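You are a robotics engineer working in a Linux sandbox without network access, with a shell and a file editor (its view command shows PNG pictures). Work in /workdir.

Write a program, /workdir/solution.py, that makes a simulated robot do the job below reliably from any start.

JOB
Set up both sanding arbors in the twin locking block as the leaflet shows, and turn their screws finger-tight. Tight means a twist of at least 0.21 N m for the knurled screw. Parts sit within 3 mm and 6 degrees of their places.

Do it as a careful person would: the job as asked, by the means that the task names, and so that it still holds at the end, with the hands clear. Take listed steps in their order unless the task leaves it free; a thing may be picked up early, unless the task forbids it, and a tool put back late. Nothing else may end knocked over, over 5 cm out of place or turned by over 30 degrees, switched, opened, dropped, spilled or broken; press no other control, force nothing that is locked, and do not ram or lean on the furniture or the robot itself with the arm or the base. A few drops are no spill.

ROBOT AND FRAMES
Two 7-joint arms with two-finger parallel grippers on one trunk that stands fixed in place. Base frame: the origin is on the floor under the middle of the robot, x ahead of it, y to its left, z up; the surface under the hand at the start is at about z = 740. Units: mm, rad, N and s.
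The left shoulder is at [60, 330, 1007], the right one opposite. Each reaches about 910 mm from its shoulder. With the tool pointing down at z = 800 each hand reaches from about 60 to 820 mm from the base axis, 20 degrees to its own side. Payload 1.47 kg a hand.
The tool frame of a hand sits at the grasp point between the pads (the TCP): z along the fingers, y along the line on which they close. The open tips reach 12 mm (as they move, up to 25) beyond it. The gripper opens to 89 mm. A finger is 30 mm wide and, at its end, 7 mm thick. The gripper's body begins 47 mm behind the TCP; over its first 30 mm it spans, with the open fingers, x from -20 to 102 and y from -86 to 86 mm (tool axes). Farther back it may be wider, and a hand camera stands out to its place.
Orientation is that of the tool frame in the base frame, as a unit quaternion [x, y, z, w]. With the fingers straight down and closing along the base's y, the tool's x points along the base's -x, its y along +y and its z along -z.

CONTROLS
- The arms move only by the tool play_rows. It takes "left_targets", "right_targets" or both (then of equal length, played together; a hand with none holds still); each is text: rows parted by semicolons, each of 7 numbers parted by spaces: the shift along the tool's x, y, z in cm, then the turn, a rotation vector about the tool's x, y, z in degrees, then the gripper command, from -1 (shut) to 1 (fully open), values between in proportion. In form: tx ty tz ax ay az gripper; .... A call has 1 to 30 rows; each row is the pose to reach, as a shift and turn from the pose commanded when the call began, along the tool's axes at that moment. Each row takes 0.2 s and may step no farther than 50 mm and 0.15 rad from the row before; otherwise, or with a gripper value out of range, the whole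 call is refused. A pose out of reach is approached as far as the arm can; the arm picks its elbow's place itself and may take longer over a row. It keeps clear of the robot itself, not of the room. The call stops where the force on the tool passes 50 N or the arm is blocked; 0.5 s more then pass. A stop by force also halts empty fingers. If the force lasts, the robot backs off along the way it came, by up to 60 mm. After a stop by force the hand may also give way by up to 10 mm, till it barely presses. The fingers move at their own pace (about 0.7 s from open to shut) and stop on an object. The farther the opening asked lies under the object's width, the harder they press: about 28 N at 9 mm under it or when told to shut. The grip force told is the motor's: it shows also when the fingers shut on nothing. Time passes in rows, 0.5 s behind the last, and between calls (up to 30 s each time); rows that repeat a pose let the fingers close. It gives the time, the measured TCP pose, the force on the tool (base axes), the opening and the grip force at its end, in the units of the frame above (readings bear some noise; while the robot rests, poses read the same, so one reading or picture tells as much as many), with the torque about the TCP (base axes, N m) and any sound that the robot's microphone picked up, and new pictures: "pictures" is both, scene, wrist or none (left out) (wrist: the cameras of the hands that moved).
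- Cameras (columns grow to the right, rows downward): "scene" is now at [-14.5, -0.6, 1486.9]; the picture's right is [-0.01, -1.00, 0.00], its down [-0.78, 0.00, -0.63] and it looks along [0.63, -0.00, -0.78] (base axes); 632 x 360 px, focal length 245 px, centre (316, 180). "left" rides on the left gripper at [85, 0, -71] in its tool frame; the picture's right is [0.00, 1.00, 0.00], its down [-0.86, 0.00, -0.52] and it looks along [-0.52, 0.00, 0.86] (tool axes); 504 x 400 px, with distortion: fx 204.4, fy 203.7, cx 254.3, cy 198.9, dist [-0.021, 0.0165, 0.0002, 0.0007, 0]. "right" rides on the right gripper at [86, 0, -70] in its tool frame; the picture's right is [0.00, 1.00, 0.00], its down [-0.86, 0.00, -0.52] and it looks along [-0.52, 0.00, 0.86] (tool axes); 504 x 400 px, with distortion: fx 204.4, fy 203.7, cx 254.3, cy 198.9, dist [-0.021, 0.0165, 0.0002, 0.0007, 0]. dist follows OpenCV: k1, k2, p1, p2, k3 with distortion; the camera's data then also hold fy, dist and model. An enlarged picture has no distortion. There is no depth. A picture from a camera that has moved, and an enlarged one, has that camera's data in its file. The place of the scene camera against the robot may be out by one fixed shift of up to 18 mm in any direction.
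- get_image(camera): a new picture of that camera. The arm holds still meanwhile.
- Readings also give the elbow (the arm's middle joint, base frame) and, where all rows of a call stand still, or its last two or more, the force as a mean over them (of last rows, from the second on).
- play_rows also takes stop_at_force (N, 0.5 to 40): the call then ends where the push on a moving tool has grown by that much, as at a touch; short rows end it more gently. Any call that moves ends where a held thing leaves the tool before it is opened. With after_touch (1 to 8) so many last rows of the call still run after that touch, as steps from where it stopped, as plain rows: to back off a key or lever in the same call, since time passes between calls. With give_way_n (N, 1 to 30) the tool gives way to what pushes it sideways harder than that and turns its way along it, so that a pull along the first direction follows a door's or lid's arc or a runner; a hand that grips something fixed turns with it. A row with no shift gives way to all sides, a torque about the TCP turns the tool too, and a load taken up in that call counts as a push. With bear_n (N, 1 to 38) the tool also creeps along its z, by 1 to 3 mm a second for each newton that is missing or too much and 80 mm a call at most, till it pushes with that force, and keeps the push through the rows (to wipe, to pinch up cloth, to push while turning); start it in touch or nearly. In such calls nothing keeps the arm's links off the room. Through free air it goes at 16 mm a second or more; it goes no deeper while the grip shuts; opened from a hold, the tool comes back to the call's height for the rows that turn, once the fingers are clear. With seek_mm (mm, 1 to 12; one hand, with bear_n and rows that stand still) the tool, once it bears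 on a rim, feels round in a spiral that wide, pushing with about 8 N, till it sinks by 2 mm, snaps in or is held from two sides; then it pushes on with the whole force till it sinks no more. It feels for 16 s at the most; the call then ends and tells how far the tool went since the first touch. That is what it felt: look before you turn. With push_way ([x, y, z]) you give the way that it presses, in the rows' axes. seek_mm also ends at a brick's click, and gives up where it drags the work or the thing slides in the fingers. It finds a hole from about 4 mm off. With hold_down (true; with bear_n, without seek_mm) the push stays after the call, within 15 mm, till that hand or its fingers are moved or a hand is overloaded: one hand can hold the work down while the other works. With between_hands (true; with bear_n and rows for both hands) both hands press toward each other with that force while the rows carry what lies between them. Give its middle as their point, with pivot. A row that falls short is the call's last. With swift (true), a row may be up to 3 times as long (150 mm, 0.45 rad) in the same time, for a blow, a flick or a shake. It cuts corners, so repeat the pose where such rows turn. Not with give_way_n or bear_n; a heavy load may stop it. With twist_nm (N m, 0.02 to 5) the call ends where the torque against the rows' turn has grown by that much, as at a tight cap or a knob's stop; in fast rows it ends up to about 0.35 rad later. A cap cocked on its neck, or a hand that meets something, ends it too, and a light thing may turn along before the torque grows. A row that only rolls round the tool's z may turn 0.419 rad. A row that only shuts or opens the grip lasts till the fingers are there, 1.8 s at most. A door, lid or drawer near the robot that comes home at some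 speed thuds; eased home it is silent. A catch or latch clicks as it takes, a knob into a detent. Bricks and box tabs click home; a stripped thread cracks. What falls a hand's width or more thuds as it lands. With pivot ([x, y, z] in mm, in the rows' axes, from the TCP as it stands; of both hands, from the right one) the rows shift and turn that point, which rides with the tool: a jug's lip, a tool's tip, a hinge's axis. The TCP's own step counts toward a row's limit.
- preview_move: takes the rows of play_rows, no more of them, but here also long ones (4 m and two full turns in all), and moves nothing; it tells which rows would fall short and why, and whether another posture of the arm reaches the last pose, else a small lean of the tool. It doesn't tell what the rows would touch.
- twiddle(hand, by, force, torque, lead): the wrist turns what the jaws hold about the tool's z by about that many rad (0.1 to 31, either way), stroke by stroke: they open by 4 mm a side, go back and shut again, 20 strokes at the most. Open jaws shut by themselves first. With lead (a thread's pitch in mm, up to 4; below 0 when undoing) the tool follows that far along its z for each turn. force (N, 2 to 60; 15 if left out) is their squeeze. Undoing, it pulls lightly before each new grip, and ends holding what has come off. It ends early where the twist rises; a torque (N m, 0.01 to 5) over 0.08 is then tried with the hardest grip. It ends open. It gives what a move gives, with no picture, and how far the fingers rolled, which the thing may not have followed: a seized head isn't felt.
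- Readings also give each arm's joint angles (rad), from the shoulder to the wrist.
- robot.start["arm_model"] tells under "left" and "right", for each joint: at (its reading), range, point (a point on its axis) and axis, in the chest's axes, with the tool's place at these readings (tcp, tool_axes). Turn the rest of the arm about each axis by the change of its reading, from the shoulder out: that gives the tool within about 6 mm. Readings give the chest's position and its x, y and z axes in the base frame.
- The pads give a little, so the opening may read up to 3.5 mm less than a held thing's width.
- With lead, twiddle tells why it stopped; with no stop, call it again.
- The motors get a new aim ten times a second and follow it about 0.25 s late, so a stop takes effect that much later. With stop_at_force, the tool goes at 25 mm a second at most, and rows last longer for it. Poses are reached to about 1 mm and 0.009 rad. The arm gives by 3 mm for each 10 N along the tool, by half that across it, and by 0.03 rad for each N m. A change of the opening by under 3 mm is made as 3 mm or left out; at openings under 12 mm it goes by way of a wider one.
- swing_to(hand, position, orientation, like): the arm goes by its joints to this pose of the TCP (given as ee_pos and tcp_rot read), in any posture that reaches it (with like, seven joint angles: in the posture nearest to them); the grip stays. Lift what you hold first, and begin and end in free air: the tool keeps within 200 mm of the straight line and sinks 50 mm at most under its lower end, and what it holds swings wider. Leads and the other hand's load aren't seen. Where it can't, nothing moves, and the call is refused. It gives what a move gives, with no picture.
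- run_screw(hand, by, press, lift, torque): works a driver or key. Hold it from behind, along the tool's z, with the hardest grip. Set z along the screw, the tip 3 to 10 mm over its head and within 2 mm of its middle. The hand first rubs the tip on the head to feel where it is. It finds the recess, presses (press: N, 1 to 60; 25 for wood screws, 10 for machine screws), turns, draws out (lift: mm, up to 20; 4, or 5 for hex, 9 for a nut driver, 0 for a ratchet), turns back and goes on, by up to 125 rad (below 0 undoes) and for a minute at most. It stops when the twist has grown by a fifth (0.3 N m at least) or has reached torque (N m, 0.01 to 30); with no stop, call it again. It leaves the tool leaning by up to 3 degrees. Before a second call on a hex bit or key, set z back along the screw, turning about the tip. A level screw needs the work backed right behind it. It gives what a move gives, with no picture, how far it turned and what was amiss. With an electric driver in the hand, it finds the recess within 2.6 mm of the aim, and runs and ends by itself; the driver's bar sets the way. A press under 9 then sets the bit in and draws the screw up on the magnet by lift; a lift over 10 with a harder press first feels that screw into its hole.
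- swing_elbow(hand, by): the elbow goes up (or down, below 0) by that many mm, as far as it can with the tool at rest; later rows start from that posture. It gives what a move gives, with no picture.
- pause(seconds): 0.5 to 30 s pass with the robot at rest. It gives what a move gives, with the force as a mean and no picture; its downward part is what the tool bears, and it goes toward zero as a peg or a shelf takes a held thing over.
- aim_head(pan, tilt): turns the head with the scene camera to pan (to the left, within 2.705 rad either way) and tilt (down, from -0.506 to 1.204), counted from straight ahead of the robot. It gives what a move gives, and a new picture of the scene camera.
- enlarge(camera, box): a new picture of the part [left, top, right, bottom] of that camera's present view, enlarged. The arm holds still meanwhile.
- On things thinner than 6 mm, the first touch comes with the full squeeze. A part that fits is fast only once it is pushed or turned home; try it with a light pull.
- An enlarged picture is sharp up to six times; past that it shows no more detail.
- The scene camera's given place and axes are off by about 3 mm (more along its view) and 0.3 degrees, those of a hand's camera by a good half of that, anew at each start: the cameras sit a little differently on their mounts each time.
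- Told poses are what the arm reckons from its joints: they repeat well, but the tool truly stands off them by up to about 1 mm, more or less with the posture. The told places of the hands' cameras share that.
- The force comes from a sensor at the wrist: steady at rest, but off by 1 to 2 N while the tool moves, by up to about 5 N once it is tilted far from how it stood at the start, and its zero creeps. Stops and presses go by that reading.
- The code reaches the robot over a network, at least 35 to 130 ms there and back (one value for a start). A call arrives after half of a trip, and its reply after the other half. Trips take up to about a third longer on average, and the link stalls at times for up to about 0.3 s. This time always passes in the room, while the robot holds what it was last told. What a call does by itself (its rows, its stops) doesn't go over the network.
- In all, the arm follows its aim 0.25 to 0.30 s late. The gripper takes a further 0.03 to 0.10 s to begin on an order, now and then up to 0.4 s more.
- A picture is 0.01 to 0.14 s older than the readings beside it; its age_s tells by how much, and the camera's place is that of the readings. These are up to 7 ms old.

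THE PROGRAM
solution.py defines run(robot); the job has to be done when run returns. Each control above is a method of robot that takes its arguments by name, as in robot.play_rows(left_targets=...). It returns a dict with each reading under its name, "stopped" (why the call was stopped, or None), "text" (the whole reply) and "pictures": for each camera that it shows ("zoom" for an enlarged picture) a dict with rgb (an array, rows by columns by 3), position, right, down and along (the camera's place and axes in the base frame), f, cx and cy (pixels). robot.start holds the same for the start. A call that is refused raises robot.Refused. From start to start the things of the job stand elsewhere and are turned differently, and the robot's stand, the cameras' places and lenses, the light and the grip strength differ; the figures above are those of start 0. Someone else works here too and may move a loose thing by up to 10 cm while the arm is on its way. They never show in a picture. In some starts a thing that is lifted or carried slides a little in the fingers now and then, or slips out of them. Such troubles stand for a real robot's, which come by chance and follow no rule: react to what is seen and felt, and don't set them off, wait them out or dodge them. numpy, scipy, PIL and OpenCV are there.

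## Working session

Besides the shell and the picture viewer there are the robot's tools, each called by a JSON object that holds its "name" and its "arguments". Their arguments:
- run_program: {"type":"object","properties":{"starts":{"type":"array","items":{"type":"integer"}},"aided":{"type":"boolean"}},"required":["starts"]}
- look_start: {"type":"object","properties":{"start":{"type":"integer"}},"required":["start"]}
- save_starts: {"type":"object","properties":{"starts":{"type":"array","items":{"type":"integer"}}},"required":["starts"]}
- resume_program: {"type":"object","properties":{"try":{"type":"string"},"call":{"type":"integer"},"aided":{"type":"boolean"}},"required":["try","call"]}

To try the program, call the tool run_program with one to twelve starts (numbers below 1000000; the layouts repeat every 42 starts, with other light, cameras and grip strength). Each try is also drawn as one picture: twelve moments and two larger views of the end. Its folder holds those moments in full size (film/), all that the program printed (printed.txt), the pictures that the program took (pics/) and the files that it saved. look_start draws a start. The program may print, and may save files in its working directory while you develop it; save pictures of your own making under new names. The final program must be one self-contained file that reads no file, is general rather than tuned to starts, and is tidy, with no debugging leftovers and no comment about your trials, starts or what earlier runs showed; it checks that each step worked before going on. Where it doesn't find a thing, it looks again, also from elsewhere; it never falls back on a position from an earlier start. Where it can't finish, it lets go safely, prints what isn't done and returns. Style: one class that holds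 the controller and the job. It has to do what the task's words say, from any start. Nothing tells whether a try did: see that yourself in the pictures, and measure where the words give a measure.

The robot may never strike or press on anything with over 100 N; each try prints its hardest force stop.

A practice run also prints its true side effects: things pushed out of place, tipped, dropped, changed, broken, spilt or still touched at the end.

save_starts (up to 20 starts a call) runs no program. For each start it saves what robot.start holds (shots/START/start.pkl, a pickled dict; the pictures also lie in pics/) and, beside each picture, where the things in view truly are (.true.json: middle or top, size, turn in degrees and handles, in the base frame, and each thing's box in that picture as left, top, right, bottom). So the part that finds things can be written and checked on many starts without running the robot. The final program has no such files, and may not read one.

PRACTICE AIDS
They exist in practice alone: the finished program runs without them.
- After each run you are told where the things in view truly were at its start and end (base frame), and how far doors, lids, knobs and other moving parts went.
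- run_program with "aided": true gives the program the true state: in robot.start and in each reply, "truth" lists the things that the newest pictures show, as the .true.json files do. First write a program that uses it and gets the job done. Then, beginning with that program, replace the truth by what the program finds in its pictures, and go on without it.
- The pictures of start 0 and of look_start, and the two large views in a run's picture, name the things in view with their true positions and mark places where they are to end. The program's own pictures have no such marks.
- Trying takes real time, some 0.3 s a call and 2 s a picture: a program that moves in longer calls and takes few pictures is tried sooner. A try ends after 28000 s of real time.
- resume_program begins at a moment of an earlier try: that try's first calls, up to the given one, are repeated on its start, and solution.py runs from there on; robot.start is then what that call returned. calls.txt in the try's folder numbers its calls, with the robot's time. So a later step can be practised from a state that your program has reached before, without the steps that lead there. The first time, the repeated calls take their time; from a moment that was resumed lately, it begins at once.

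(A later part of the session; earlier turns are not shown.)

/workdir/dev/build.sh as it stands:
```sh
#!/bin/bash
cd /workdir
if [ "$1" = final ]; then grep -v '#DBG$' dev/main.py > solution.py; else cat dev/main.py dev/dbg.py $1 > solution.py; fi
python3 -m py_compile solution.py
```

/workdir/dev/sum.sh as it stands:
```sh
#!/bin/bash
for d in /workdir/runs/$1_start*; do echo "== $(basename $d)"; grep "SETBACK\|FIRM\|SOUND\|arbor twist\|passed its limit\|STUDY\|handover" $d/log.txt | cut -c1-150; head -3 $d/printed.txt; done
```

```bash
cd /workdir; sed -n 1010,1490p dev/main.py
```

```text
                ray = Rotation.from_rotvec(view["rot"] @ values[3:6]).apply(ray)
                miss = top + values[6:] - view["eye"] - view["rot"] @ values[:3] - ray
                range_miss = miss @ ray / (ray @ ray) * ray
                misses.extend((miss - range_miss) / 0.15 + range_miss / 1.0)
            return np.r_[misses, values[:3] / 2.0, values[3:6] / 0.004, values[8] / 0.5]

        result = least_squares(residuals, np.zeros(9), loss="soft_l1", x_scale=[1] * 3 + [0.01] * 3 + [1] * 3)
        self.log("calib", hand, result.x[:3], np.degrees(result.x[3:6]), top + result.x[6:], result.fun.round(1))  #DBG
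        if len(sights) < 4 or np.abs(result.fun).max() > 10:
            raise Missing("the arbor is not where it was")
        self.camera_error[hand] = result.x[:6]

    def measure_sockets(self, hand):
        for name, socket in list(self.sockets.items()):
            self.travel(hand, socket + 130 * UP, *self.arbor_stance(hand, name))
            fit = self.locate(self.picture(hand, socket, 70), socket, 8, SOCKET_RIMS)
            if fit:
                self.sockets[name] = fit[0]

    def stack_top_height(self, name):
        return ARBOR_SEATED_TOP - SPINDLE_LENGTH + sum(PARTS[kind]["height"] for kind in self.stacks[name])

    def arbor_top(self, name):
        return np.array([*self.sockets[name][:2], ARBOR_SEATED_TOP])

    def arbor_stance(self, hand, name, lean=None):
        """The yaw and lean with which the hand works on this arbor; the least lean unless one is given."""
        top = self.arbor_top(name)
        lean = self.stances(hand, top + 52 * UP)[0] if lean is None else lean
        return self.wrist_yaw(hand, top, 180 if lean > 0 else 20), lean

    def look_down_on(self, hand, name):
        self.rise(hand, ARBOR_SEATED_TOP + 52)
        self.opening[hand] = 66.0
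        self.travel(hand, self.arbor_top(name) + 52 * UP, *self.arbor_stance(hand, name))
        self.stay(hand)

    def measure_spindle(self, hand, name):
        """Notes where this hand sees the spindle's top, or the hole of the washer on it."""
        capped = "washer" in self.stacks[name]
        top = self.arbor_top(name)
        self.look_down_on(hand, name)
        lift = (self.stack_top_height(name) - top[2]) * UP if capped else np.zeros(3)
        view = self.picture(hand, top + lift, 48)
        fit = self.locate(view, top + lift, 6, PARTS["washer"]["rims"] if capped else SPINDLE_RIMS, least=0.45)
        if fit is None:
            raise Setback(f"the top of arbor {name} is not to be seen")
        self.spindles[hand][name] = fit[0] - lift
        self.log("spindle", hand, name, fit[0])  #DBG

    # -------------------------------------------------------------- loose parts

    def choose(self, name, kind):
        """The hand, and the part of this kind, with which the grasp is easiest."""
        if not self.search(lambda: self.known(kind)):
            raise GiveUp(f"no {kind} is to be seen")
        choices = []
        for hand in SIDE:
            for thing in self.known(kind):
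                own_side = SIDE[hand] * self.in_block_frame(thing["top"])[1]
                merit = self.plan_grasp(hand, thing, name)[0] + min(own_side / 30, 1) + min(own_side + 90, 0) / 5
                merit += 40 * min(thing["score"] - 0.6, 0)
                choices.append((merit, hand, thing))
        return max(choices, key=lambda choice: choice[0])[1:]

    def approach(self, hand, thing, name):
        """Brings the open hand over a part as it is best taken; returns the yaw and lean."""
        _, yaw, lean, self.opening[hand] = self.plan_grasp(hand, thing, name)
        self.log("plan", thing["kind"], hand, self.plan_grasp(hand, thing, name))  #DBG
        rot = self.attitude(yaw, lean)
        grip = self.grip_place(thing["kind"], thing["top"], rot)
        self.failed_grasps.append((hand, yaw, thing["top"]))
        self.cross(hand, self.ceiling(hand, grip, rot, TRAVEL_Z - 20), yaw, lean)
        self.move(hand, grip + 100 * UP, yaw, lean)
        self.descend(hand, grip + 48 * UP, step=8)
        return yaw, lean

    def is_fallen_screw(self, thing):
        in_stand = any(np.linalg.norm(thing["top"] - top) < 5 for top in self.stands.get("screw", ()))
        return thing["kind"].endswith("screw") and not in_stand

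    def study_screw(self, hand, thing, overview):
        """Finds out from two more sides how a screw lies that is not in its stand."""
        middle, views = thing.get("head", thing["top"]), [overview]
        for roll in (100, 200):
            self.travel(hand, self.drawn_in(hand, [*middle[:2], TRAVEL_Z - 20]), self.wrist_yaw(hand, middle, roll))
            self.stay(hand)
            if self.sees(hand, middle):
                views.append(self.picture(hand, middle, 90))
        thing.update(self.fit_screw(views, middle, 0.6))
        self.log("STUDY", len(views), thing)  #DBG
        return views

    def measure_part(self, hand, thing, kind, earlier_views):
        """Updates a part's place, and the way it lies, from a picture taken close by."""
        middle = thing.get("head", thing["top"])
        view = self.picture(hand, middle, PARTS[kind]["width"] + (42 if earlier_views else 25))
        if earlier_views:
            thing.update(self.fit_screw([view, *earlier_views], middle, 0.4))
            self.log("SCREW", thing)  #DBG
            if thing["score"] < 0.3:
                raise Missing("the screw is no longer there")
        if kind == "washer":
            cupped = self.match_rims(view, middle, 9, PARTS["upturned washer"]["rims"], 0.63)
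            thing["kind"] = "upturned washer" if cupped else "washer"
        if thing["kind"] in RIMMED:
            fit = self.locate(view, thing["top"], 9, PARTS[thing["kind"]]["rims"], least=0.2)
            if fit is None:
                raise Missing(f"the {kind} is no longer there")
            thing["top"] = fit[0]

    def take_part(self, hand, kind, last, name):
        """Picks a part up, and notes how it looks in the fingers while it still stands on its place."""
        self.rise(hand, TRAVEL_Z)
        self.opening[hand] = 89.0
        self.travel(hand, self.drawn_in(hand, [*last[:2], TRAVEL_Z]))
        overview = self.picture(hand, last, 290)
        self.take_stock(overview, last, np.array([140.0, 160.0]))
        thing = min(self.known(kind), key=lambda other: np.linalg.norm(other["top"] - last), default=None)
        if thing is None or np.linalg.norm((thing["top"] - last)[:2]) > 25:
            raise Setback(f"the {kind} is no longer there")
        views = self.study_screw(hand, thing, overview) if self.is_fallen_screw(thing) else []
        yaw, lean = self.approach(hand, thing, name)
        self.measure_part(hand, thing, kind, views)
        if thing["kind"] == "lying screw":
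            askew = (np.degrees(np.arctan2(*thing["axis"][1::-1])) - yaw + 90) % 180 - 90
            if abs(askew) > 20:
                raise Setback("the screw lies otherwise than it seemed")
            yaw += askew
        part = PARTS[thing["kind"]]
        grip = self.grip_place(thing["kind"], thing["top"], self.attitude(yaw, lean))
        self.move(hand, grip + 46 * UP, yaw, lean)
        self.descend(hand, grip)
        self.grasp(hand, part.get("grip", part["width"]), yaw, lean, soft="drum" in kind)
        self.failed_grasps.pop()
        self.things = [other for other in self.things if other is not thing]
        self.note_held(hand, thing["kind"], thing["top"], thing.get("axis", UP))
        if thing["kind"] in RIMMED and self.sees(hand, thing["top"]):
            held = self.held[hand]
            seen, tipped = self.view_held(hand, thing["kind"], held["seen"])
            held.update(seen=seen, bias=held["bias"] + (seen - held["seen"]) * [1, 0, 1], tipped=tipped)

    def note_held(self, hand, kind, top, axis):
        """Notes where the held part's top will be seen in the tool frame, and the lean that stands it upright."""
        place, rot = self.pose(hand)
        bias = SQUEEZED_BIAS if "drum" in kind else HELD_BIAS
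        self.held[hand].update(kind=kind, seen=rot.T @ (top - place) * [1, 0, 1] + bias, bias=bias, tipped=0.0,
                               upright=float(np.degrees(np.arctan2(axis @ rot[:, 0], -axis @ rot[:, 2]))))

    def turn_over(self, giver, name, kind):
        """Passes an upturned part to the other hand, which takes it from its true top; returns that hand."""
        taker, held, part = OTHER[giver], self.held[giver], PARTS[kind]
        lean = self.arbor_stance(taker, name)[1]
        rooms = {hand: MEETING + [0, 110 * SIDE[hand], 0] for hand in SIDE}
        block = (self.sockets["A"] + self.sockets["B"]) / 2
        spare_places = [np.array([block[0] - 140, block[1] + y, TABLE + 25]) for y in range(-120, 121, 40)]
        spare_place = max(spare_places, key=lambda place: self.clearance(place[None], None))
        self.park(taker)
        self.rise(giver, TRAVEL_Z, step=25)
        self.opening[taker] = part["width"] + 14
        try:
            for hand in (giver, taker):
                self.move(hand, rooms[hand], 90 * SIDE[hand])
                self.move(hand, rooms[hand], 90 * SIDE[hand], 90 + (held["lean"] if hand == giver else 0))
            self.move(giver, MEETING)
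            place, rot = self.pose(giver)
            frame = self.attitude(90 * SIDE[taker], 90) @ self.turn("z", -90 * SIDE[taker]) @ DOWN.T
            length = SCREW_LENGTH if kind == "screw" else part["height"]
            face = place + rot @ (held["seen"] - held["bias"]) + length * frame[:, 2]
            grip = face + frame @ self.grip_place(kind, np.zeros(3), self.attitude(0, lean))
            self.move(taker, rooms[taker], rot=frame @ self.attitude(0, lean))
            self.move(taker, grip + 35 * frame[:, 2], step=20)
            self.stay(taker)
            self.glide(taker, grip, step=5, stop_at_force=5)
            self.log("handover miss", self.place_of(taker) - grip)  #DBG
            self.dbg_scene()  #DBG
            if np.linalg.norm(self.place_of(taker) - grip) > 2.5:
                raise Setback("the hands do not meet")
            self.grasp(taker, part["width"], self.wrist_yaw(taker, spare_place), lean)
            self.held[taker]["place"] = spare_place
            self.note_held(taker, kind, face, frame[:, 2])
            self.set_fingers(giver, held["opening"])
        finally:
            self.part_hands(rooms)
        return taker

    def part_hands(self, rooms):
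        """Draws the hands apart after they have met, and turns them upright."""
        level = [hand for hand in SIDE if self.aim[hand][1][2, 2] > -0.7]
        for hand in level:
            with suppress(Slipped):
                self.move(hand, rooms[hand], step=20)
        for hand in level:
            with suppress(Slipped):
                self.move(hand, rooms[hand], rot=self.attitude(90 * SIDE[hand], 90))
            with suppress(Slipped):
                self.move(hand, rooms[hand], 90 * SIDE[hand])
        if not any(self.held.values()):
            raise Slipped("it slipped out of the fingers")

    def view_held(self, hand, kind, expected):
        """The middle of a held part's top in the tool frame, and how far the part has tipped in the fingers."""
        part = PARTS[kind]
        self.stay(hand)
        place, rot = self.pose(hand)
        view = self.picture(hand, place + rot @ expected - part["height"] / 3 * UP, part["width"] + 22)
        fit = self.locate(view, view["tcp"] + view["rot"] @ expected, 6, part["rims"], 2.0, 3.0, least=0.2)
        if fit is None:
            self.log("NOT SEEN IN HAND")  #DBG
            raise Setback(f"the {kind} sits badly in the fingers")
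        top = view["rot"].T @ (fit[0] - view["tcp"])
        tipped = float(np.degrees(np.arcsin(np.cross(UP, fit[1]) @ view["rot"][:, 1])))
        self.log("held", kind, "expected", expected, "seen", top, "tilt", tipped, round(fit[2], 2))  #DBG
        return top, tipped

    def fetch(self, name, kind):
        """Picks up a part for this arbor; returns the hand that has it."""
        hand, thing = self.choose(name, kind)
        if hand not in self.camera_error:
            self.calibrate(hand, self.arbor_top("A" if hand == "left" else "B"))
        if name not in self.spindles[hand] or kind == "screw":
            self.measure_spindle(hand, name)
        self.take_part(hand, kind, thing["top"], name)
        if "upturned" in self.held[hand]["kind"]:
            self.spindles[OTHER[hand]].setdefault(name, self.spindles[hand][name])
            hand = self.turn_over(hand, name, kind)
        return hand

    def line_up(self, hand, name, kind, mouth, length):
        """Brings the held part's lower end just over the mouth; returns the TCP's height over that end."""
        held = self.held[hand]
        steep = abs(held["upright"]) > 36
        yaw, lean = self.arbor_stance(hand, name, held["upright"] if steep else held["lean"])
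        over = TRAVEL_Z + 80 if steep else TRAVEL_Z - 15
        self.rise(hand, over, step=25)
        self.travel(hand, self.arbor_top(name) + (64 if kind == "screw" else 52) * UP, yaw, lean, over=over)
        seen, tipped = (held["seen"], 0.0) if steep else self.view_held(hand, kind, held["seen"])
        tipped -= held["tipped"]
        self.log("moved in hand", seen - held["seen"], tipped)  #DBG
        if np.linalg.norm(seen - held["seen"]) < 0.8 and abs(tipped) < 1.5:
            seen, tipped = held["seen"], 0.0
        end = self.attitude(yaw, lean - tipped) @ (seen - held["bias"]) - length * UP
        self.move(hand, mouth - end + 7 * UP, yaw, lean - tipped, step=20)
        return -end[2]

    def slide_on(self, hand, name, kind):
        """Lowers the held part down the spindle; feels for the way in, and turns the part where it binds."""
        spindle, seat = self.spindles[hand][name], self.stack_top_height(name)
        seated = seat + self.line_up(hand, name, kind, spindle, PARTS[kind]["height"])
        entered = max(1.5, ARBOR_SEATED_TOP - 7 - seat)
        gap = self.lower(hand, seated - 1.5, 7) - 1.5
        self.log("left", gap)  #DBG
        for _ in range(2):
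            if gap > entered:
                self.press(hand, 7, seek_mm=3)
                gap = self.place_of(hand)[2] - seated
                self.log("left after seek", gap)  #DBG
        if gap > entered + 1:
            raise Setback(f"the {kind} does not go onto the spindle")
        for twist in (15, 8, 15, 8):
            if gap > 2 and kind != "washer":
                self.swivel(hand, spindle, SIDE[hand] * twist)
                gap = self.lower(hand, seated - 1.5, 8, step=3) - 1.5
                self.log("left after twist", gap)  #DBG

    def press_home(self, hand, name, kind):
        """Sets the finger tips on the newest part, either side of the spindle, and feels that it is down."""
        spindle = self.spindles[hand][name]
        top = self.stack_top_height(name) + PARTS[kind]["height"]
        yaw, lean = self.arbor_stance(hand, name)
        self.opening[hand] = 27.0
        rot, tip = self.attitude(yaw, lean), self.tip_length(27.0)
        tips = np.array([*(tip * rot[:2, 2]), tip * rot[2, 2] - 15 * abs(rot[2, 0])])
        self.travel(hand, spindle + 26 * UP - tips, yaw, lean)
        self.stay(hand)
        gap = self.lower(hand, top - tips[2] - 5, 5) - 5
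        self.log("touch", kind, gap, self.state[hand + "_ft_force"])  #DBG
        for force in (12, 24, 36, 36, 36):
            if gap > 1.8:
                self.press(hand, force)
                gap = self.place_of(hand)[2] + tips[2] - top
                self.log("pressed", force, gap)  #DBG
        self.rise(hand, ARBOR_SEATED_TOP + 52, step=20)
        if gap < -3.5:
            raise Astray(f"the {kind} is not on the spindle")
        if gap > 2.5:
            raise GiveUp(f"the {kind} is stuck on arbor {name}")

    def check_washer(self, hand, name):
        top = np.array([*self.spindles[hand][name][:2], self.stack_top_height(name) + PARTS["washer"]["height"]])
        self.look_down_on(hand, name)
        view = self.picture(hand, top, 60)
        fit = self.locate(view, top, 12, PARTS["washer"]["rims"], least=0.4)
        self.log("washer", fit and fit[0] - top)  #DBG
        if fit is None or np.linalg.norm(fit[0] - top) > 2.0:
            raise Astray("the washer is not on the spindle")

    def put_on(self, name, kind):
        """Puts a part on an arbor and checks that it is there; a check that was cut short is only made again."""
        if not self.placed_by:
            hand = self.fetch(name, kind)
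            with suppress(Slipped):
                self.slide_on(hand, name, kind)
            self.set_fingers(hand, PARTS[kind]["width"] + 12)
            self.placed_by = hand
        self.rise(self.placed_by, ARBOR_SEATED_TOP + 52, step=20)
        if kind == "washer":
            self.check_washer(self.placed_by, name)
        else:
            self.press_home(self.placed_by, name, kind)
        self.stacks[name].append(kind)

    # ------------------------------------------------------------------- screws

    def start_screw(self, name):
        """Stands a screw in the arbor's threaded hole."""
        hand = self.fetch(name, "screw")
        washer = np.array([*self.spindles[hand][name][:2], self.stack_top_height(name)])
        with suppress(Slipped):
            touching = washer[2] + self.line_up(hand, name, "screw", washer, SCREW_LENGTH)
            depth = 16 - self.lower(hand, touching - 16, 5, step=3)
            self.log("screw depth", depth)  #DBG
            for _ in range(2):
                if depth < 10:
                    self.press(hand, 6, seek_mm=3)
                    depth = touching - self.place_of(hand)[2]
                    self.log("screw depth after seek", depth)  #DBG
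            if depth < 8:
                raise Setback("the screw does not go into its hole")
        self.set_fingers(hand, 42.0)
        self.placed_by = hand
        self.rise(hand, washer[2] + 70 + 90 * abs(self.aim[hand][1][2, 0]), step=15)

    def screw_stance(self, hand, name):
        """The yaw from which the wrist can make a whole stroke clockwise over this arbor, and the lean that it needs."""
        above = self.arbor_top(name) + 68 * UP
        yaw = self.wrist_yaw(hand, above, 180) + STROKE / 2
        lean = self.least_lean(hand, above, yaw, 5)
        return yaw if lean else self.wrist_yaw(hand, above, 145 if hand == "left" else 60), lean

    def find_screw_head(self, hand, name):
        """The middle of the head of the screw in this arbor, or None."""
        washer = np.array([*self.sockets[name][:2], self.stack_top_height(name)])
        yaw, lean = self.screw_stance(hand, name)
        above = self.drawn_in(hand, washer + 68 * UP, [self.attitude(yaw, lean)])
        self.rise(hand, above[2], step=15)
        self.opening[hand] = 44.0
        for turn in (0.0, -50.0):
            self.travel(hand, above, yaw + turn, lean, over=above[2])
            self.stay(hand)
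            view = self.picture(hand, washer + 21 * UP, 60)
            top = self.locate_over(view, washer, np.arange(15, 31, 1.5), PARTS["screw"]["rims"])
            if top is not None and self.looks_like(view, top, "screw") > 0.5:
                return top
        return None

    def grip_screw(self, hand):
        """Shuts the fingers on the head of a screw that stays in its arbor."""
        self.grasp(hand, PARTS["screw"]["width"], self.yaw_of(hand), 0.0)
        self.held[hand] = None

    def turn_screw(self, hand, top, degrees):
        """Turns the gripped screw clockwise; returns the twist about its axis as the turn ends, in N m."""
        self.swivel(hand, top, -degrees)
        shift = np.cross((self.place_of(hand) - top) / 1000, self.state[hand + "_ft_force"])
        self.log("   twist", self.state[hand + "_torque"][2], shift[2], self.state[hand + "_grip_width"])  #DBG
        return abs(self.state[hand + "_torque"][2] + shift[2])

    def firm_up(self, hand, top):
        """Turns the screw on with the full grip for as far as fingers can; returns the twist it took, in N m."""
        self.grip_screw(hand)
        twists = []
        while len(twists) < 10 and sum(twist > FIRM_NM for twist in twists) < 2:
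            twists.append(self.turn_screw(hand, top, STROKE / 10))
        self.swivel(hand, top, 4)
        self.set_fingers(hand, 44.0)
        self.log("FIRM", np.round(twists, 2).tolist())  #DBG
        return sorted(twists)[-2]

    def run_down(self, hand):
        """Twiddles the screw in with the upright hand; returns whether it has begun to resist."""
        self.state = self.robot.twiddle(hand=hand, by=31, force=15, torque=SNUG_NM, lead=THREAD_PITCH)
        self.aim[hand], self.opening[hand] = self.pose(hand), self.state[hand + "_grip_width"]
        self.dbg_state(hand, self.state.get("fingers rolled"))  #DBG
        self.log("TWIDDLE", self.state.get("fingers rolled"), self.state.get("strokes"), self.state["stopped"])  #DBG
        return bool(self.state["stopped"])

    def run_down_leaning(self, hand, top):
        """The same for a leaning hand, which has to swing round the screw's axis instead of its own."""
        place, rot = self.aim[hand]
        for _ in range(8):
            self.grip_screw(hand)
            twist = self.turn_screw(hand, top, STROKE)
            self.set_fingers(hand, 44.0)
            if twist > RESISTING_NM:
                return True
            self.swivel(hand, top, STROKE)
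            self.move(hand, place, rot=rot)
        return False

    def fasten(self, name):
        """Starts a screw unless one is there, runs it down, and turns it until it has been felt to be tight twice."""
        hand = self.nearer_hand(self.arbor_top(name))
        yaw, lean = self.screw_stance(hand, name)
        if not self.placed_by:
            self.start_screw(name)
        snug, felt_tight = False, 0
        for _ in range(12):
            top = self.find_screw_head(hand, name)
            if top is None:
                raise Astray("the screw is not in the arbor")
            grip = self.grip_place("screw", top, self.attitude(yaw, lean))
            self.move(hand, grip + 25 * UP, yaw, lean)
            self.lower(hand, grip[2], 6)
            if not snug:
                snug = self.run_down_leaning(hand, top) if lean else self.run_down(hand)
                continue
            twist = self.firm_up(hand, top)
            snug = twist > RESISTING_NM
            felt_tight += (twist > TIGHT_NM) + (twist > FIRM_NM)
            if felt_tight >= 2:
                if top[2] > self.stack_top_height(name) + PARTS["screw"]["height"] + 3.5:
                    raise GiveUp(f"the screw of arbor {name} is tight before its head is down")
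                return self.rise(hand, TRAVEL_Z, step=15)
        raise Setback("the screw does not get tight")

    # ------------------------------------------------------------------ the job

    def recover(self, setback):
        """Sets down what is still held, and looks over the table again if things may lie elsewhere now."""
        carrying = [hand for hand in SIDE if self.held[hand]]
        for hand in carrying:
            self.put_back(hand)
        if carrying or isinstance(setback, Missing):
            self.survey()

    def attempt(self, name, kind):
        setback = self.placed_by = None
        for _ in range(12):
            try:
                self.recover(setback)
                self.log("=== STEP", name, kind)  #DBG
                for hand in SIDE:
                    if self.is_tangled(hand, 1.5):
                        self.untangle(hand)
                if kind == "arbor":
                    return self.seat_arbor(name)
                return self.fasten(name) if kind == "screw" else self.put_on(name, kind)
            except (Setback, self.robot.Refused) as trouble:
                setback = trouble
                if isinstance(trouble, Astray):
                    self.placed_by = None
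                self.log("SETBACK", repr(setback))  #DBG
                self.dbg_scene()  #DBG
        raise GiveUp(f"the {kind} for arbor {name}: {setback}")

    def stand_clear(self):
        for hand in SIDE:
            with suppress(Setback, self.robot.Refused):
                if self.held[hand]:
                    self.put_back(hand)
                self.park(hand)

    def run(self):
        self.to_do = [("B", "arbor"), ("A", "arbor"), *RECIPE, ("A", "screw"), ("B", "screw")]
        try:
            for hand in SIDE:
                self.untangle(hand)
            if not self.search(lambda: self.sockets):
                raise GiveUp("the locking block is not to be seen")
            while self.to_do:
                self.attempt(*self.to_do[0])
                self.to_do.pop(0)
        except (GiveUp, Setback, self.robot.Refused) as trouble:
            print(f"Stopped: {trouble}. Not done: " + ", ".join(f"{kind} on {name}" for name, kind in self.to_do))
        self.stand_clear()
        self.dbg_scene()  #DBG


def run(robot):
    ArborJob(robot).run()
```

```bash
cd /workdir; dev/build.sh; ls runs | tail -5
```

```text
029_start25
029_start26
029_start27
029_start28
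029_start29
```

{"name": "run_program", "arguments": {"starts": [25,67,144,62,63]}}

```text
start 25: the program ran to its end; ended at 1434 s after 732 calls; force stops 0; side effects: none; picture: runs/030_start25/film.png
truly, at the start (base frame, mm): long arbor middle [662.0, 178.0, 835.0], turned -83.0 degrees; black distance ring middle [599.0, -185.0, 747.0], turned 103.0 degrees; guide bearing middle [653.0, 85.0, 746.0], turned 75.0 degrees; silver distance ring middle [602.0, -291.0, 744.0], turned 93.0 degrees; red sanding drum middle [538.0, -416.0, 750.0], turned 89.0 degrees; cup washer middle [584.0, 18.0, 745.0], turned 92.0 degrees; long arbor middle [752.0, 189.0, 835.0], turned -58.0 degrees; silver distance ring middle [547.0, -81.0, 744.0], turned 87.0 degrees; blue sanding drum middle [533.0, -258.0, 750.0], turned 98.0 degrees; silver distance ring middle [533.0, -157.0, 744.0], turned 96.0 degrees; green polishing drum middle [676.0, -366.0, 749.0], turned 78.0 degrees; cup washer middle [610.0, -62.0, 745.0], turned 101.0 degrees; knurled screw middle [757.0, -304.0, 764.0], turned 94.0 degrees; knurled screw middle [761.0, -364.0, 764.0], turned 94.0 degrees
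truly, at the end (base frame, mm): long arbor middle [698.0, -182.0, 843.0], turned -92.0 degrees; black distance ring middle [699.0, -51.0, 877.0], turned 106.0 degrees; guide bearing middle [699.0, -51.0, 891.0], turned 33.0 degrees; silver distance ring middle [698.0, -51.0, 901.0], turned -73.0 degrees; red sanding drum middle [699.0, -51.0, 916.0], turned -96.0 degrees; cup washer middle [698.0, -182.0, 930.0], turned 52.0 degrees; long arbor middle [699.0, -51.0, 843.0], turned -92.0 degrees; silver distance ring middle [698.0, -182.0, 903.0], turned 56.0 degrees; blue sanding drum middle [698.0, -182.0, 889.0], turned 90.0 degrees; silver distance ring middle [698.0, -182.0, 874.0], turned 81.0 degrees; green polishing drum middle [698.0, -182.0, 916.0], turned 44.0 degrees; cup washer middle [699.0, -51.0, 930.0], turned 82.0 degrees; knurled screw middle [698.0, -182.0, 934.0], turned -44.0 degrees; knurled screw middle [699.0, -51.0, 934.0], turned -54.0 degrees; left sprung finger middle [637.0, 520.0, 849.0], turned to -0.0 degrees (shut 0.0, open 16.0); right sprung finger middle [637.0, 570.0, 849.0], turned to -0.0 degrees (shut 0.0, open 16.0)
truly, parts that move: left sprung finger turns from 0 (shut) to 16 (open) degrees: -0 at the start, -0 to -0 on the way, -0 at the end; right sprung finger turns from 0 (shut) to 16 (open) degrees: -0 at the start, -0 to -0 on the way, -0 at the end; brown mailer left inner wall turns from 90 (shut) to 0 (open) degrees: 0 at the start, 0 to 0 on the way, 0 at the end

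start 67: the program ran to its end; ended at 1408 s after 706 calls; force stops 0; side effects: none; picture: runs/030_start67/film.png
truly, at the start (base frame, mm): long arbor middle [662.0, 178.0, 835.0], turned -83.0 degrees; black distance ring middle [599.0, -185.0, 747.0], turned 103.0 degrees; guide bearing middle [653.0, 85.0, 746.0], turned 75.0 degrees; silver distance ring middle [602.0, -291.0, 744.0], turned 93.0 degrees; red sanding drum middle [538.0, -416.0, 750.0], turned 89.0 degrees; cup washer middle [584.0, 18.0, 745.0], turned 92.0 degrees; long arbor middle [752.0, 189.0, 835.0], turned -58.0 degrees; silver distance ring middle [547.0, -81.0, 744.0], turned 87.0 degrees; blue sanding drum middle [533.0, -258.0, 750.0], turned 98.0 degrees; silver distance ring middle [533.0, -157.0, 744.0], turned 96.0 degrees; green polishing drum middle [676.0, -366.0, 749.0], turned 78.0 degrees; cup washer middle [610.0, -62.0, 745.0], turned 101.0 degrees; knurled screw middle [757.0, -304.0, 764.0], turned 94.0 degrees; knurled screw middle [761.0, -364.0, 764.0], turned 94.0 degrees
truly, at the end (base frame, mm): long arbor middle [698.0, -182.0, 843.0], turned -92.0 degrees; black distance ring middle [699.0, -50.0, 877.0], turned 105.0 degrees; guide bearing middle [698.0, -50.0, 891.0], turned 31.0 degrees; silver distance ring middle [698.0, -50.0, 901.0], turned -61.0 degrees; red sanding drum middle [698.0, -50.0, 916.0], turned -55.0 degrees; cup washer middle [698.0, -182.0, 930.0], turned 53.0 degrees; long arbor middle [698.0, -50.0, 843.0], turned -92.0 degrees; silver distance ring middle [698.0, -182.0, 903.0], turned 62.0 degrees; blue sanding drum middle [698.0, -182.0, 889.0], turned 95.0 degrees; silver distance ring middle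 [698.0, -182.0, 874.0], turned 87.0 degrees; green polishing drum middle [698.0, -182.0, 916.0], turned 80.0 degrees; cup washer middle [698.0, -50.0, 930.0], turned 81.0 degrees; knurled screw middle [698.0, -182.0, 934.0], turned -45.0 degrees; knurled screw middle [698.0, -50.0, 934.0], turned -54.0 degrees; left sprung finger middle [637.0, 520.0, 849.0], turned to -0.0 degrees (shut 0.0, open 16.0); right sprung finger middle [637.0, 570.0, 849.0], turned to -0.0 degrees (shut 0.0, open 16.0)
truly, parts that move: left sprung finger turns from 0 (shut) to 16 (open) degrees: -0 at the start, -0 to -0 on the way, -0 at the end; right sprung finger turns from 0 (shut) to 16 (open) degrees: -0 at the start, -0 to -0 on the way, -0 at the end; brown mailer left inner wall turns from 90 (shut) to 0 (open) degrees: 0 at the start, 0 to 0 on the way, 0 at the end

start 144: the program ran to its end; ended at 1234 s after 617 calls; force stops 0; side effects: none; picture: runs/030_start144/film.png
truly, at the start (base frame, mm): long arbor middle [498.0, 213.0, 835.0], turned -81.0 degrees; black distance ring middle [569.0, -138.0, 747.0], turned 88.0 degrees; guide bearing middle [495.0, 86.0, 746.0], turned 112.0 degrees; silver distance ring middle [499.0, -167.0, 744.0], turned 103.0 degrees; red sanding drum middle [524.0, -389.0, 750.0], turned 90.0 degrees; cup washer middle [605.0, 106.0, 745.0], turned 89.0 degrees; long arbor middle [587.0, 228.0, 835.0], turned -56.0 degrees; silver distance ring middle [467.0, -10.0, 744.0], turned 117.0 degrees; blue sanding drum middle [482.0, -245.0, 750.0], turned 103.0 degrees; silver distance ring middle [558.0, 5.0, 744.0], turned 76.0 degrees; green polishing drum middle [588.0, -263.0, 749.0], turned 99.0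 degrees; cup washer middle [553.0, -67.0, 745.0], turned 124.0 degrees; knurled screw middle [711.0, -278.0, 764.0], turned 94.0 degrees; knurled screw middle [715.0, -338.0, 764.0], turned 94.0 degrees; arbor stand middle [542.0, 221.0, 780.0], turned -81.0 degrees; arbor leaflet middle [837.0, -67.0, 953.0], turned -90.0 degrees
truly, at the end (base frame, mm): long arbor middle [648.0, -133.0, 843.0], turned -92.0 degrees; black distance ring middle [648.0, -1.0, 877.0], turned 87.0 degrees; guide bearing middle [648.0, -1.0, 891.0], turned 115.0 degrees; silver distance ring middle [648.0, -133.0, 874.0], turned 109.0 degrees; red sanding drum middle [648.0, -1.0, 916.0], turned 108.0 degrees; cup washer middle [648.0, -133.0, 930.0], turned 154.0 degrees; long arbor middle [648.0, -1.0, 843.0], turned -92.0 degrees; silver distance ring middle [648.0, -1.0, 901.0], turned 113.0 degrees; blue sanding drum middle [648.0, -133.0, 889.0], turned 92.0 degrees; silver distance ring middle [648.0, -133.0, 903.0], turned 67.0 degrees; green polishing drum middle [648.0, -133.0, 916.0], turned 91.0 degrees; cup washer middle [648.0, -1.0, 930.0], turned 109.0 degrees; knurled screw middle [648.0, -133.0, 934.0], turned -45.0 degrees; knurled screw middle [648.0, -1.0, 934.0], turned 58.0 degrees; left sprung finger middle [587.0, 570.0, 849.0], turned to -0.0 degrees (shut 0.0, open 16.0); brown mailer left inner wall middle [398.0, -574.0, 741.0], turned to 0.0 degrees (shut 90.0, open 0.0)
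truly, parts that move: left sprung finger turns from 0 (shut) to 16 (open) degrees: -0 at the start, -0 to -0 on the way, -0 at the end; right sprung finger turns from 0 (shut) to 16 (open) degrees: -0 at the start, -0 to -0 on the way, -0 at the end; brown mailer left inner wall turns from 90 (shut) to 0 (open) degrees: 0 at the start, 0 to 0 on the way, 0 at the end

start 62: the program ran to its end; ended at 1332 s after 665 calls; force stops 0; side effects: none; picture: runs/030_start62/film.png
truly, at the start (base frame, mm): long arbor middle [576.0, 296.0, 835.0], turned -97.0 degrees; black distance ring middle [504.0, -77.0, 747.0], turned 118.0 degrees; guide bearing middle [529.0, 177.0, 746.0], turned 126.0 degrees; silver distance ring middle [521.0, -193.0, 744.0], turned 83.0 degrees; red sanding drum middle [432.0, -288.0, 750.0], turned 101.0 degrees; cup washer middle [499.0, 76.0, 745.0], turned 112.0 degrees; long arbor middle [666.0, 285.0, 835.0], turned -72.0 degrees; silver distance ring middle [413.0, 108.0, 744.0], turned 102.0 degrees; blue sanding drum middle [436.0, -160.0, 750.0], turned 90.0 degrees; silver distance ring middle [437.0, -24.0, 744.0], turned 84.0 degrees; green polishing drum middle [525.0, -261.0, 749.0], turned 84.0 degrees; cup washer middle [509.0, -12.0, 745.0], turned 83.0 degrees; knurled screw middle [634.0, -197.0, 764.0], turned 79.0 degrees; knurled screw middle [622.0, -256.0, 764.0], turned 79.0 degrees; arbor stand middle [621.0, 291.0, 780.0], turned -97.0 degrees; screw stand middle [628.0, -227.0, 753.0], turned -101.0 degrees
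truly, at the end (base frame, mm): long arbor middle [598.0, -82.0, 843.0], turned -92.0 degrees; black distance ring middle [598.0, 49.0, 877.0], turned 131.0 degrees; guide bearing middle [598.0, 49.0, 891.0], turned 114.0 degrees; silver distance ring middle [598.0, -82.0, 874.0], turned 133.0 degrees; red sanding drum middle [598.0, 49.0, 916.0], turned 110.0 degrees; cup washer middle [598.0, 49.0, 930.0], turned 95.0 degrees; long arbor middle [598.0, 49.0, 843.0], turned -92.0 degrees; silver distance ring middle [598.0, 49.0, 901.0], turned 97.0 degrees; blue sanding drum middle [598.0, -82.0, 889.0], turned 76.0 degrees; silver distance ring middle [598.0, -82.0, 903.0], turned 52.0 degrees; green polishing drum middle [598.0, -82.0, 916.0], turned 45.0 degrees; cup washer middle [598.0, -82.0, 930.0], turned 62.0 degrees; knurled screw middle [598.0, -82.0, 934.0], turned -43.0 degrees; knurled screw middle [598.0, 49.0, 934.0], turned -13.0 degrees; brown mailer left inner wall middle [348.0, -524.0, 741.0], turned to 0.0 degrees (shut 90.0, open 0.0); left sprung finger middle [537.0, 620.0, 849.0], turned to -0.0 degrees (shut 0.0, open 16.0)
truly, parts that move: left sprung finger turns from 0 (shut) to 16 (open) degrees: -0 at the start, -0 to -0 on the way, -0 at the end; brown mailer left inner wall turns from 90 (shut) to 0 (open) degrees: 0 at the start, 0 to 0 on the way, 0 at the end; brown mailer left wall top turns from 90 (shut) to 0 (open) degrees: 0 at the start, 0 to 0 on the way, 0 at the end

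start 63: the program ran to its end; ended at 1234 s after 578 calls; force stops 0; side effects: none; picture: runs/030_start63/film.png
truly, at the start (base frame, mm): long arbor middle [521.0, 305.0, 835.0], turned -109.0 degrees; black distance ring middle [486.0, -66.0, 747.0], turned 86.0 degrees; guide bearing middle [449.0, 145.0, 746.0], turned 85.0 degrees; silver distance ring middle [509.0, -123.0, 744.0], turned 84.0 degrees; red sanding drum middle [416.0, -335.0, 750.0], turned 88.0 degrees; cup washer middle [541.0, 156.0, 745.0], turned 128.0 degrees; long arbor middle [606.0, 276.0, 835.0], turned -84.0 degrees; silver distance ring middle [446.0, 42.0, 744.0], turned 74.0 degrees; blue sanding drum middle [426.0, -184.0, 750.0], turned 82.0 degrees; silver distance ring middle [413.0, -43.0, 744.0], turned 98.0 degrees; green polishing drum middle [520.0, -224.0, 749.0], turned 59.0 degrees; cup washer middle [507.0, 29.0, 745.0], turned 99.0 degrees; knurled screw middle [623.0, -233.0, 764.0], turned 100.0 degrees; knurled screw middle [634.0, -292.0, 764.0], turned 100.0 degrees; arbor stand middle [563.0, 291.0, 780.0], turned -109.0 degrees; scrap tray middle [518.0, 473.0, 755.0], turned -90.0 degrees
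truly, at the end (base frame, mm): long arbor middle [598.0, -82.0, 843.0], turned -92.0 degrees; black distance ring middle [598.0, 49.0, 877.0], turned 74.0 degrees; guide bearing middle [598.0, 49.0, 891.0], turned 78.0 degrees; silver distance ring middle [598.0, -82.0, 903.0], turned 61.0 degrees; red sanding drum middle [598.0, 49.0, 916.0], turned 106.0 degrees; cup washer middle [598.0, 49.0, 930.0], turned 35.0 degrees; long arbor middle [598.0, 49.0, 843.0], turned -92.0 degrees; silver distance ring middle [598.0, 49.0, 901.0], turned 75.0 degrees; blue sanding drum middle [598.0, -82.0, 889.0], turned 71.0 degrees; silver distance ring middle [598.0, -82.0, 874.0], turned 75.0 degrees; green polishing drum middle [598.0, -82.0, 916.0], turned 49.0 degrees; cup washer middle [598.0, -82.0, 930.0], turned 74.0 degrees; knurled screw middle [598.0, -82.0, 934.0], turned -34.0 degrees; knurled screw middle [598.0, 49.0, 934.0], turned 35.0 degrees; brown mailer left inner wall middle [348.0, -524.0, 741.0], turned to 0.0 degrees (shut 90.0, open 0.0); left sprung finger middle [537.0, 620.0, 849.0], turned to -0.0 degrees (shut 0.0, open 16.0)
truly, parts that move: left sprung finger turns from 0 (shut) to 16 (open) degrees: -0 at the start, -0 to -0 on the way, -0 at the end; brown mailer left inner wall turns from 90 (shut) to 0 (open) degrees: 0 at the start, 0 to 0 on the way, 0 at the end; brown mailer left wall top turns from 90 (shut) to 0 (open) degrees: 0 at the start, 0 to 0 on the way, 0 at the end
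```

```bash
cd /workdir; dev/sum.sh 030
```

```text
== 030_start144
[345] SOUND heard: thud
[360] SETBACK Astray('the blue drum is not on the spindle')
[435] SETBACK Missing('the silver ring is no longer there')
[946] FIRM [0.25, 0.32, 0.29, 0.3, 0.42, 0.29, 0.27, 0.33, 0.34, 0.2]
[975] FIRM [0.36, 0.28, 0.17, 0.44, 0.23, 0.2, 0.33, 0.21, 0.24, 0.29]
[1197] FIRM [0.2, 0.22, 0.21, 0.15, 0.25, 0.28, 0.32, 0.33, 0.41, 0.25]
[1226] FIRM [0.17, 0.38, 0.26, 0.14, 0.45, 0.25, 0.39, 0.36, 0.1, 0.43]
== 030_start25
[297] SETBACK Missing('the hand met something on the way down')
[1133] FIRM [0.24, 0.24, 0.23, 0.28, 0.31, 0.25, 0.17, 0.37, 0.34, 0.35]
[1163] FIRM [0.25, 0.2, 0.33, 0.26, 0.25, 0.28, 0.25, 0.32, 0.35, 0.18]
[1399] FIRM [0.21, 0.13, 0.25, 0.15, 0.22, 0.29, 0.38, 0.33, 0.2, 0.17]
[1427] FIRM [0.32, 0.31, 0.22, 0.37, 0.36, 0.09, 0.46, 0.28, 0.47]
== 030_start62
[329] SETBACK Setback('the silver ring is no longer there')
[584] SOUND heard: thud, thud
[594] SETBACK Astray('the green drum is not on the spindle')
[762] SETBACK Astray('the screw is not in the arbor')
[1022] FIRM [0.27, 0.29, 0.21, 0.31, 0.33, 0.35, 0.28, 0.21, 0.27, 0.32]
[1051] FIRM [0.2, 0.36, 0.27, 0.13, 0.41, 0.26, 0.16, 0.33, 0.26, 0.29]
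[1299] FIRM [0.23, 0.23, 0.29, 0.32, 0.31, 0.35, 0.32, 0.23, 0.24, 0.3]
[1325] FIRM [0.2, 0.32, 0.29, 0.23, 0.42, 0.34, 0.23, 0.42]
== 030_start63
[913] FIRM [0.3, 0.29, 0.27, 0.3, 0.35, 0.24, 0.13, 0.3, 0.19, 0.11]
[943] FIRM [0.33, 0.16, 0.28, 0.25, 0.08, 0.35, 0.24, 0.15, 0.32, 0.23]
[1196] FIRM [0.22, 0.27, 0.27, 0.3, 0.32, 0.41, 0.29, 0.18, 0.38, 0.35]
[1227] FIRM [0.19, 0.4, 0.3, 0.37, 0.39, 0.22, 0.46, 0.29, 0.37, 0.39]
== 030_start67
[337] SETBACK Missing('the hand met something on the way down')
[1111] FIRM [0.17, 0.25, 0.19, 0.25, 0.25, 0.22, 0.14, 0.32, 0.32, 0.39]
[1142] FIRM [0.24, 0.12, 0.31, 0.18, 0.27, 0.3, 0.25, 0.29, 0.34, 0.17]
[1372] FIRM [0.18, 0.26, 0.2, 0.19, 0.22, 0.25, 0.28, 0.32, 0.34, 0.22]
[1400] FIRM [0.3, 0.27, 0.22, 0.35, 0.35, 0.14, 0.44, 0.26, 0.41]
```

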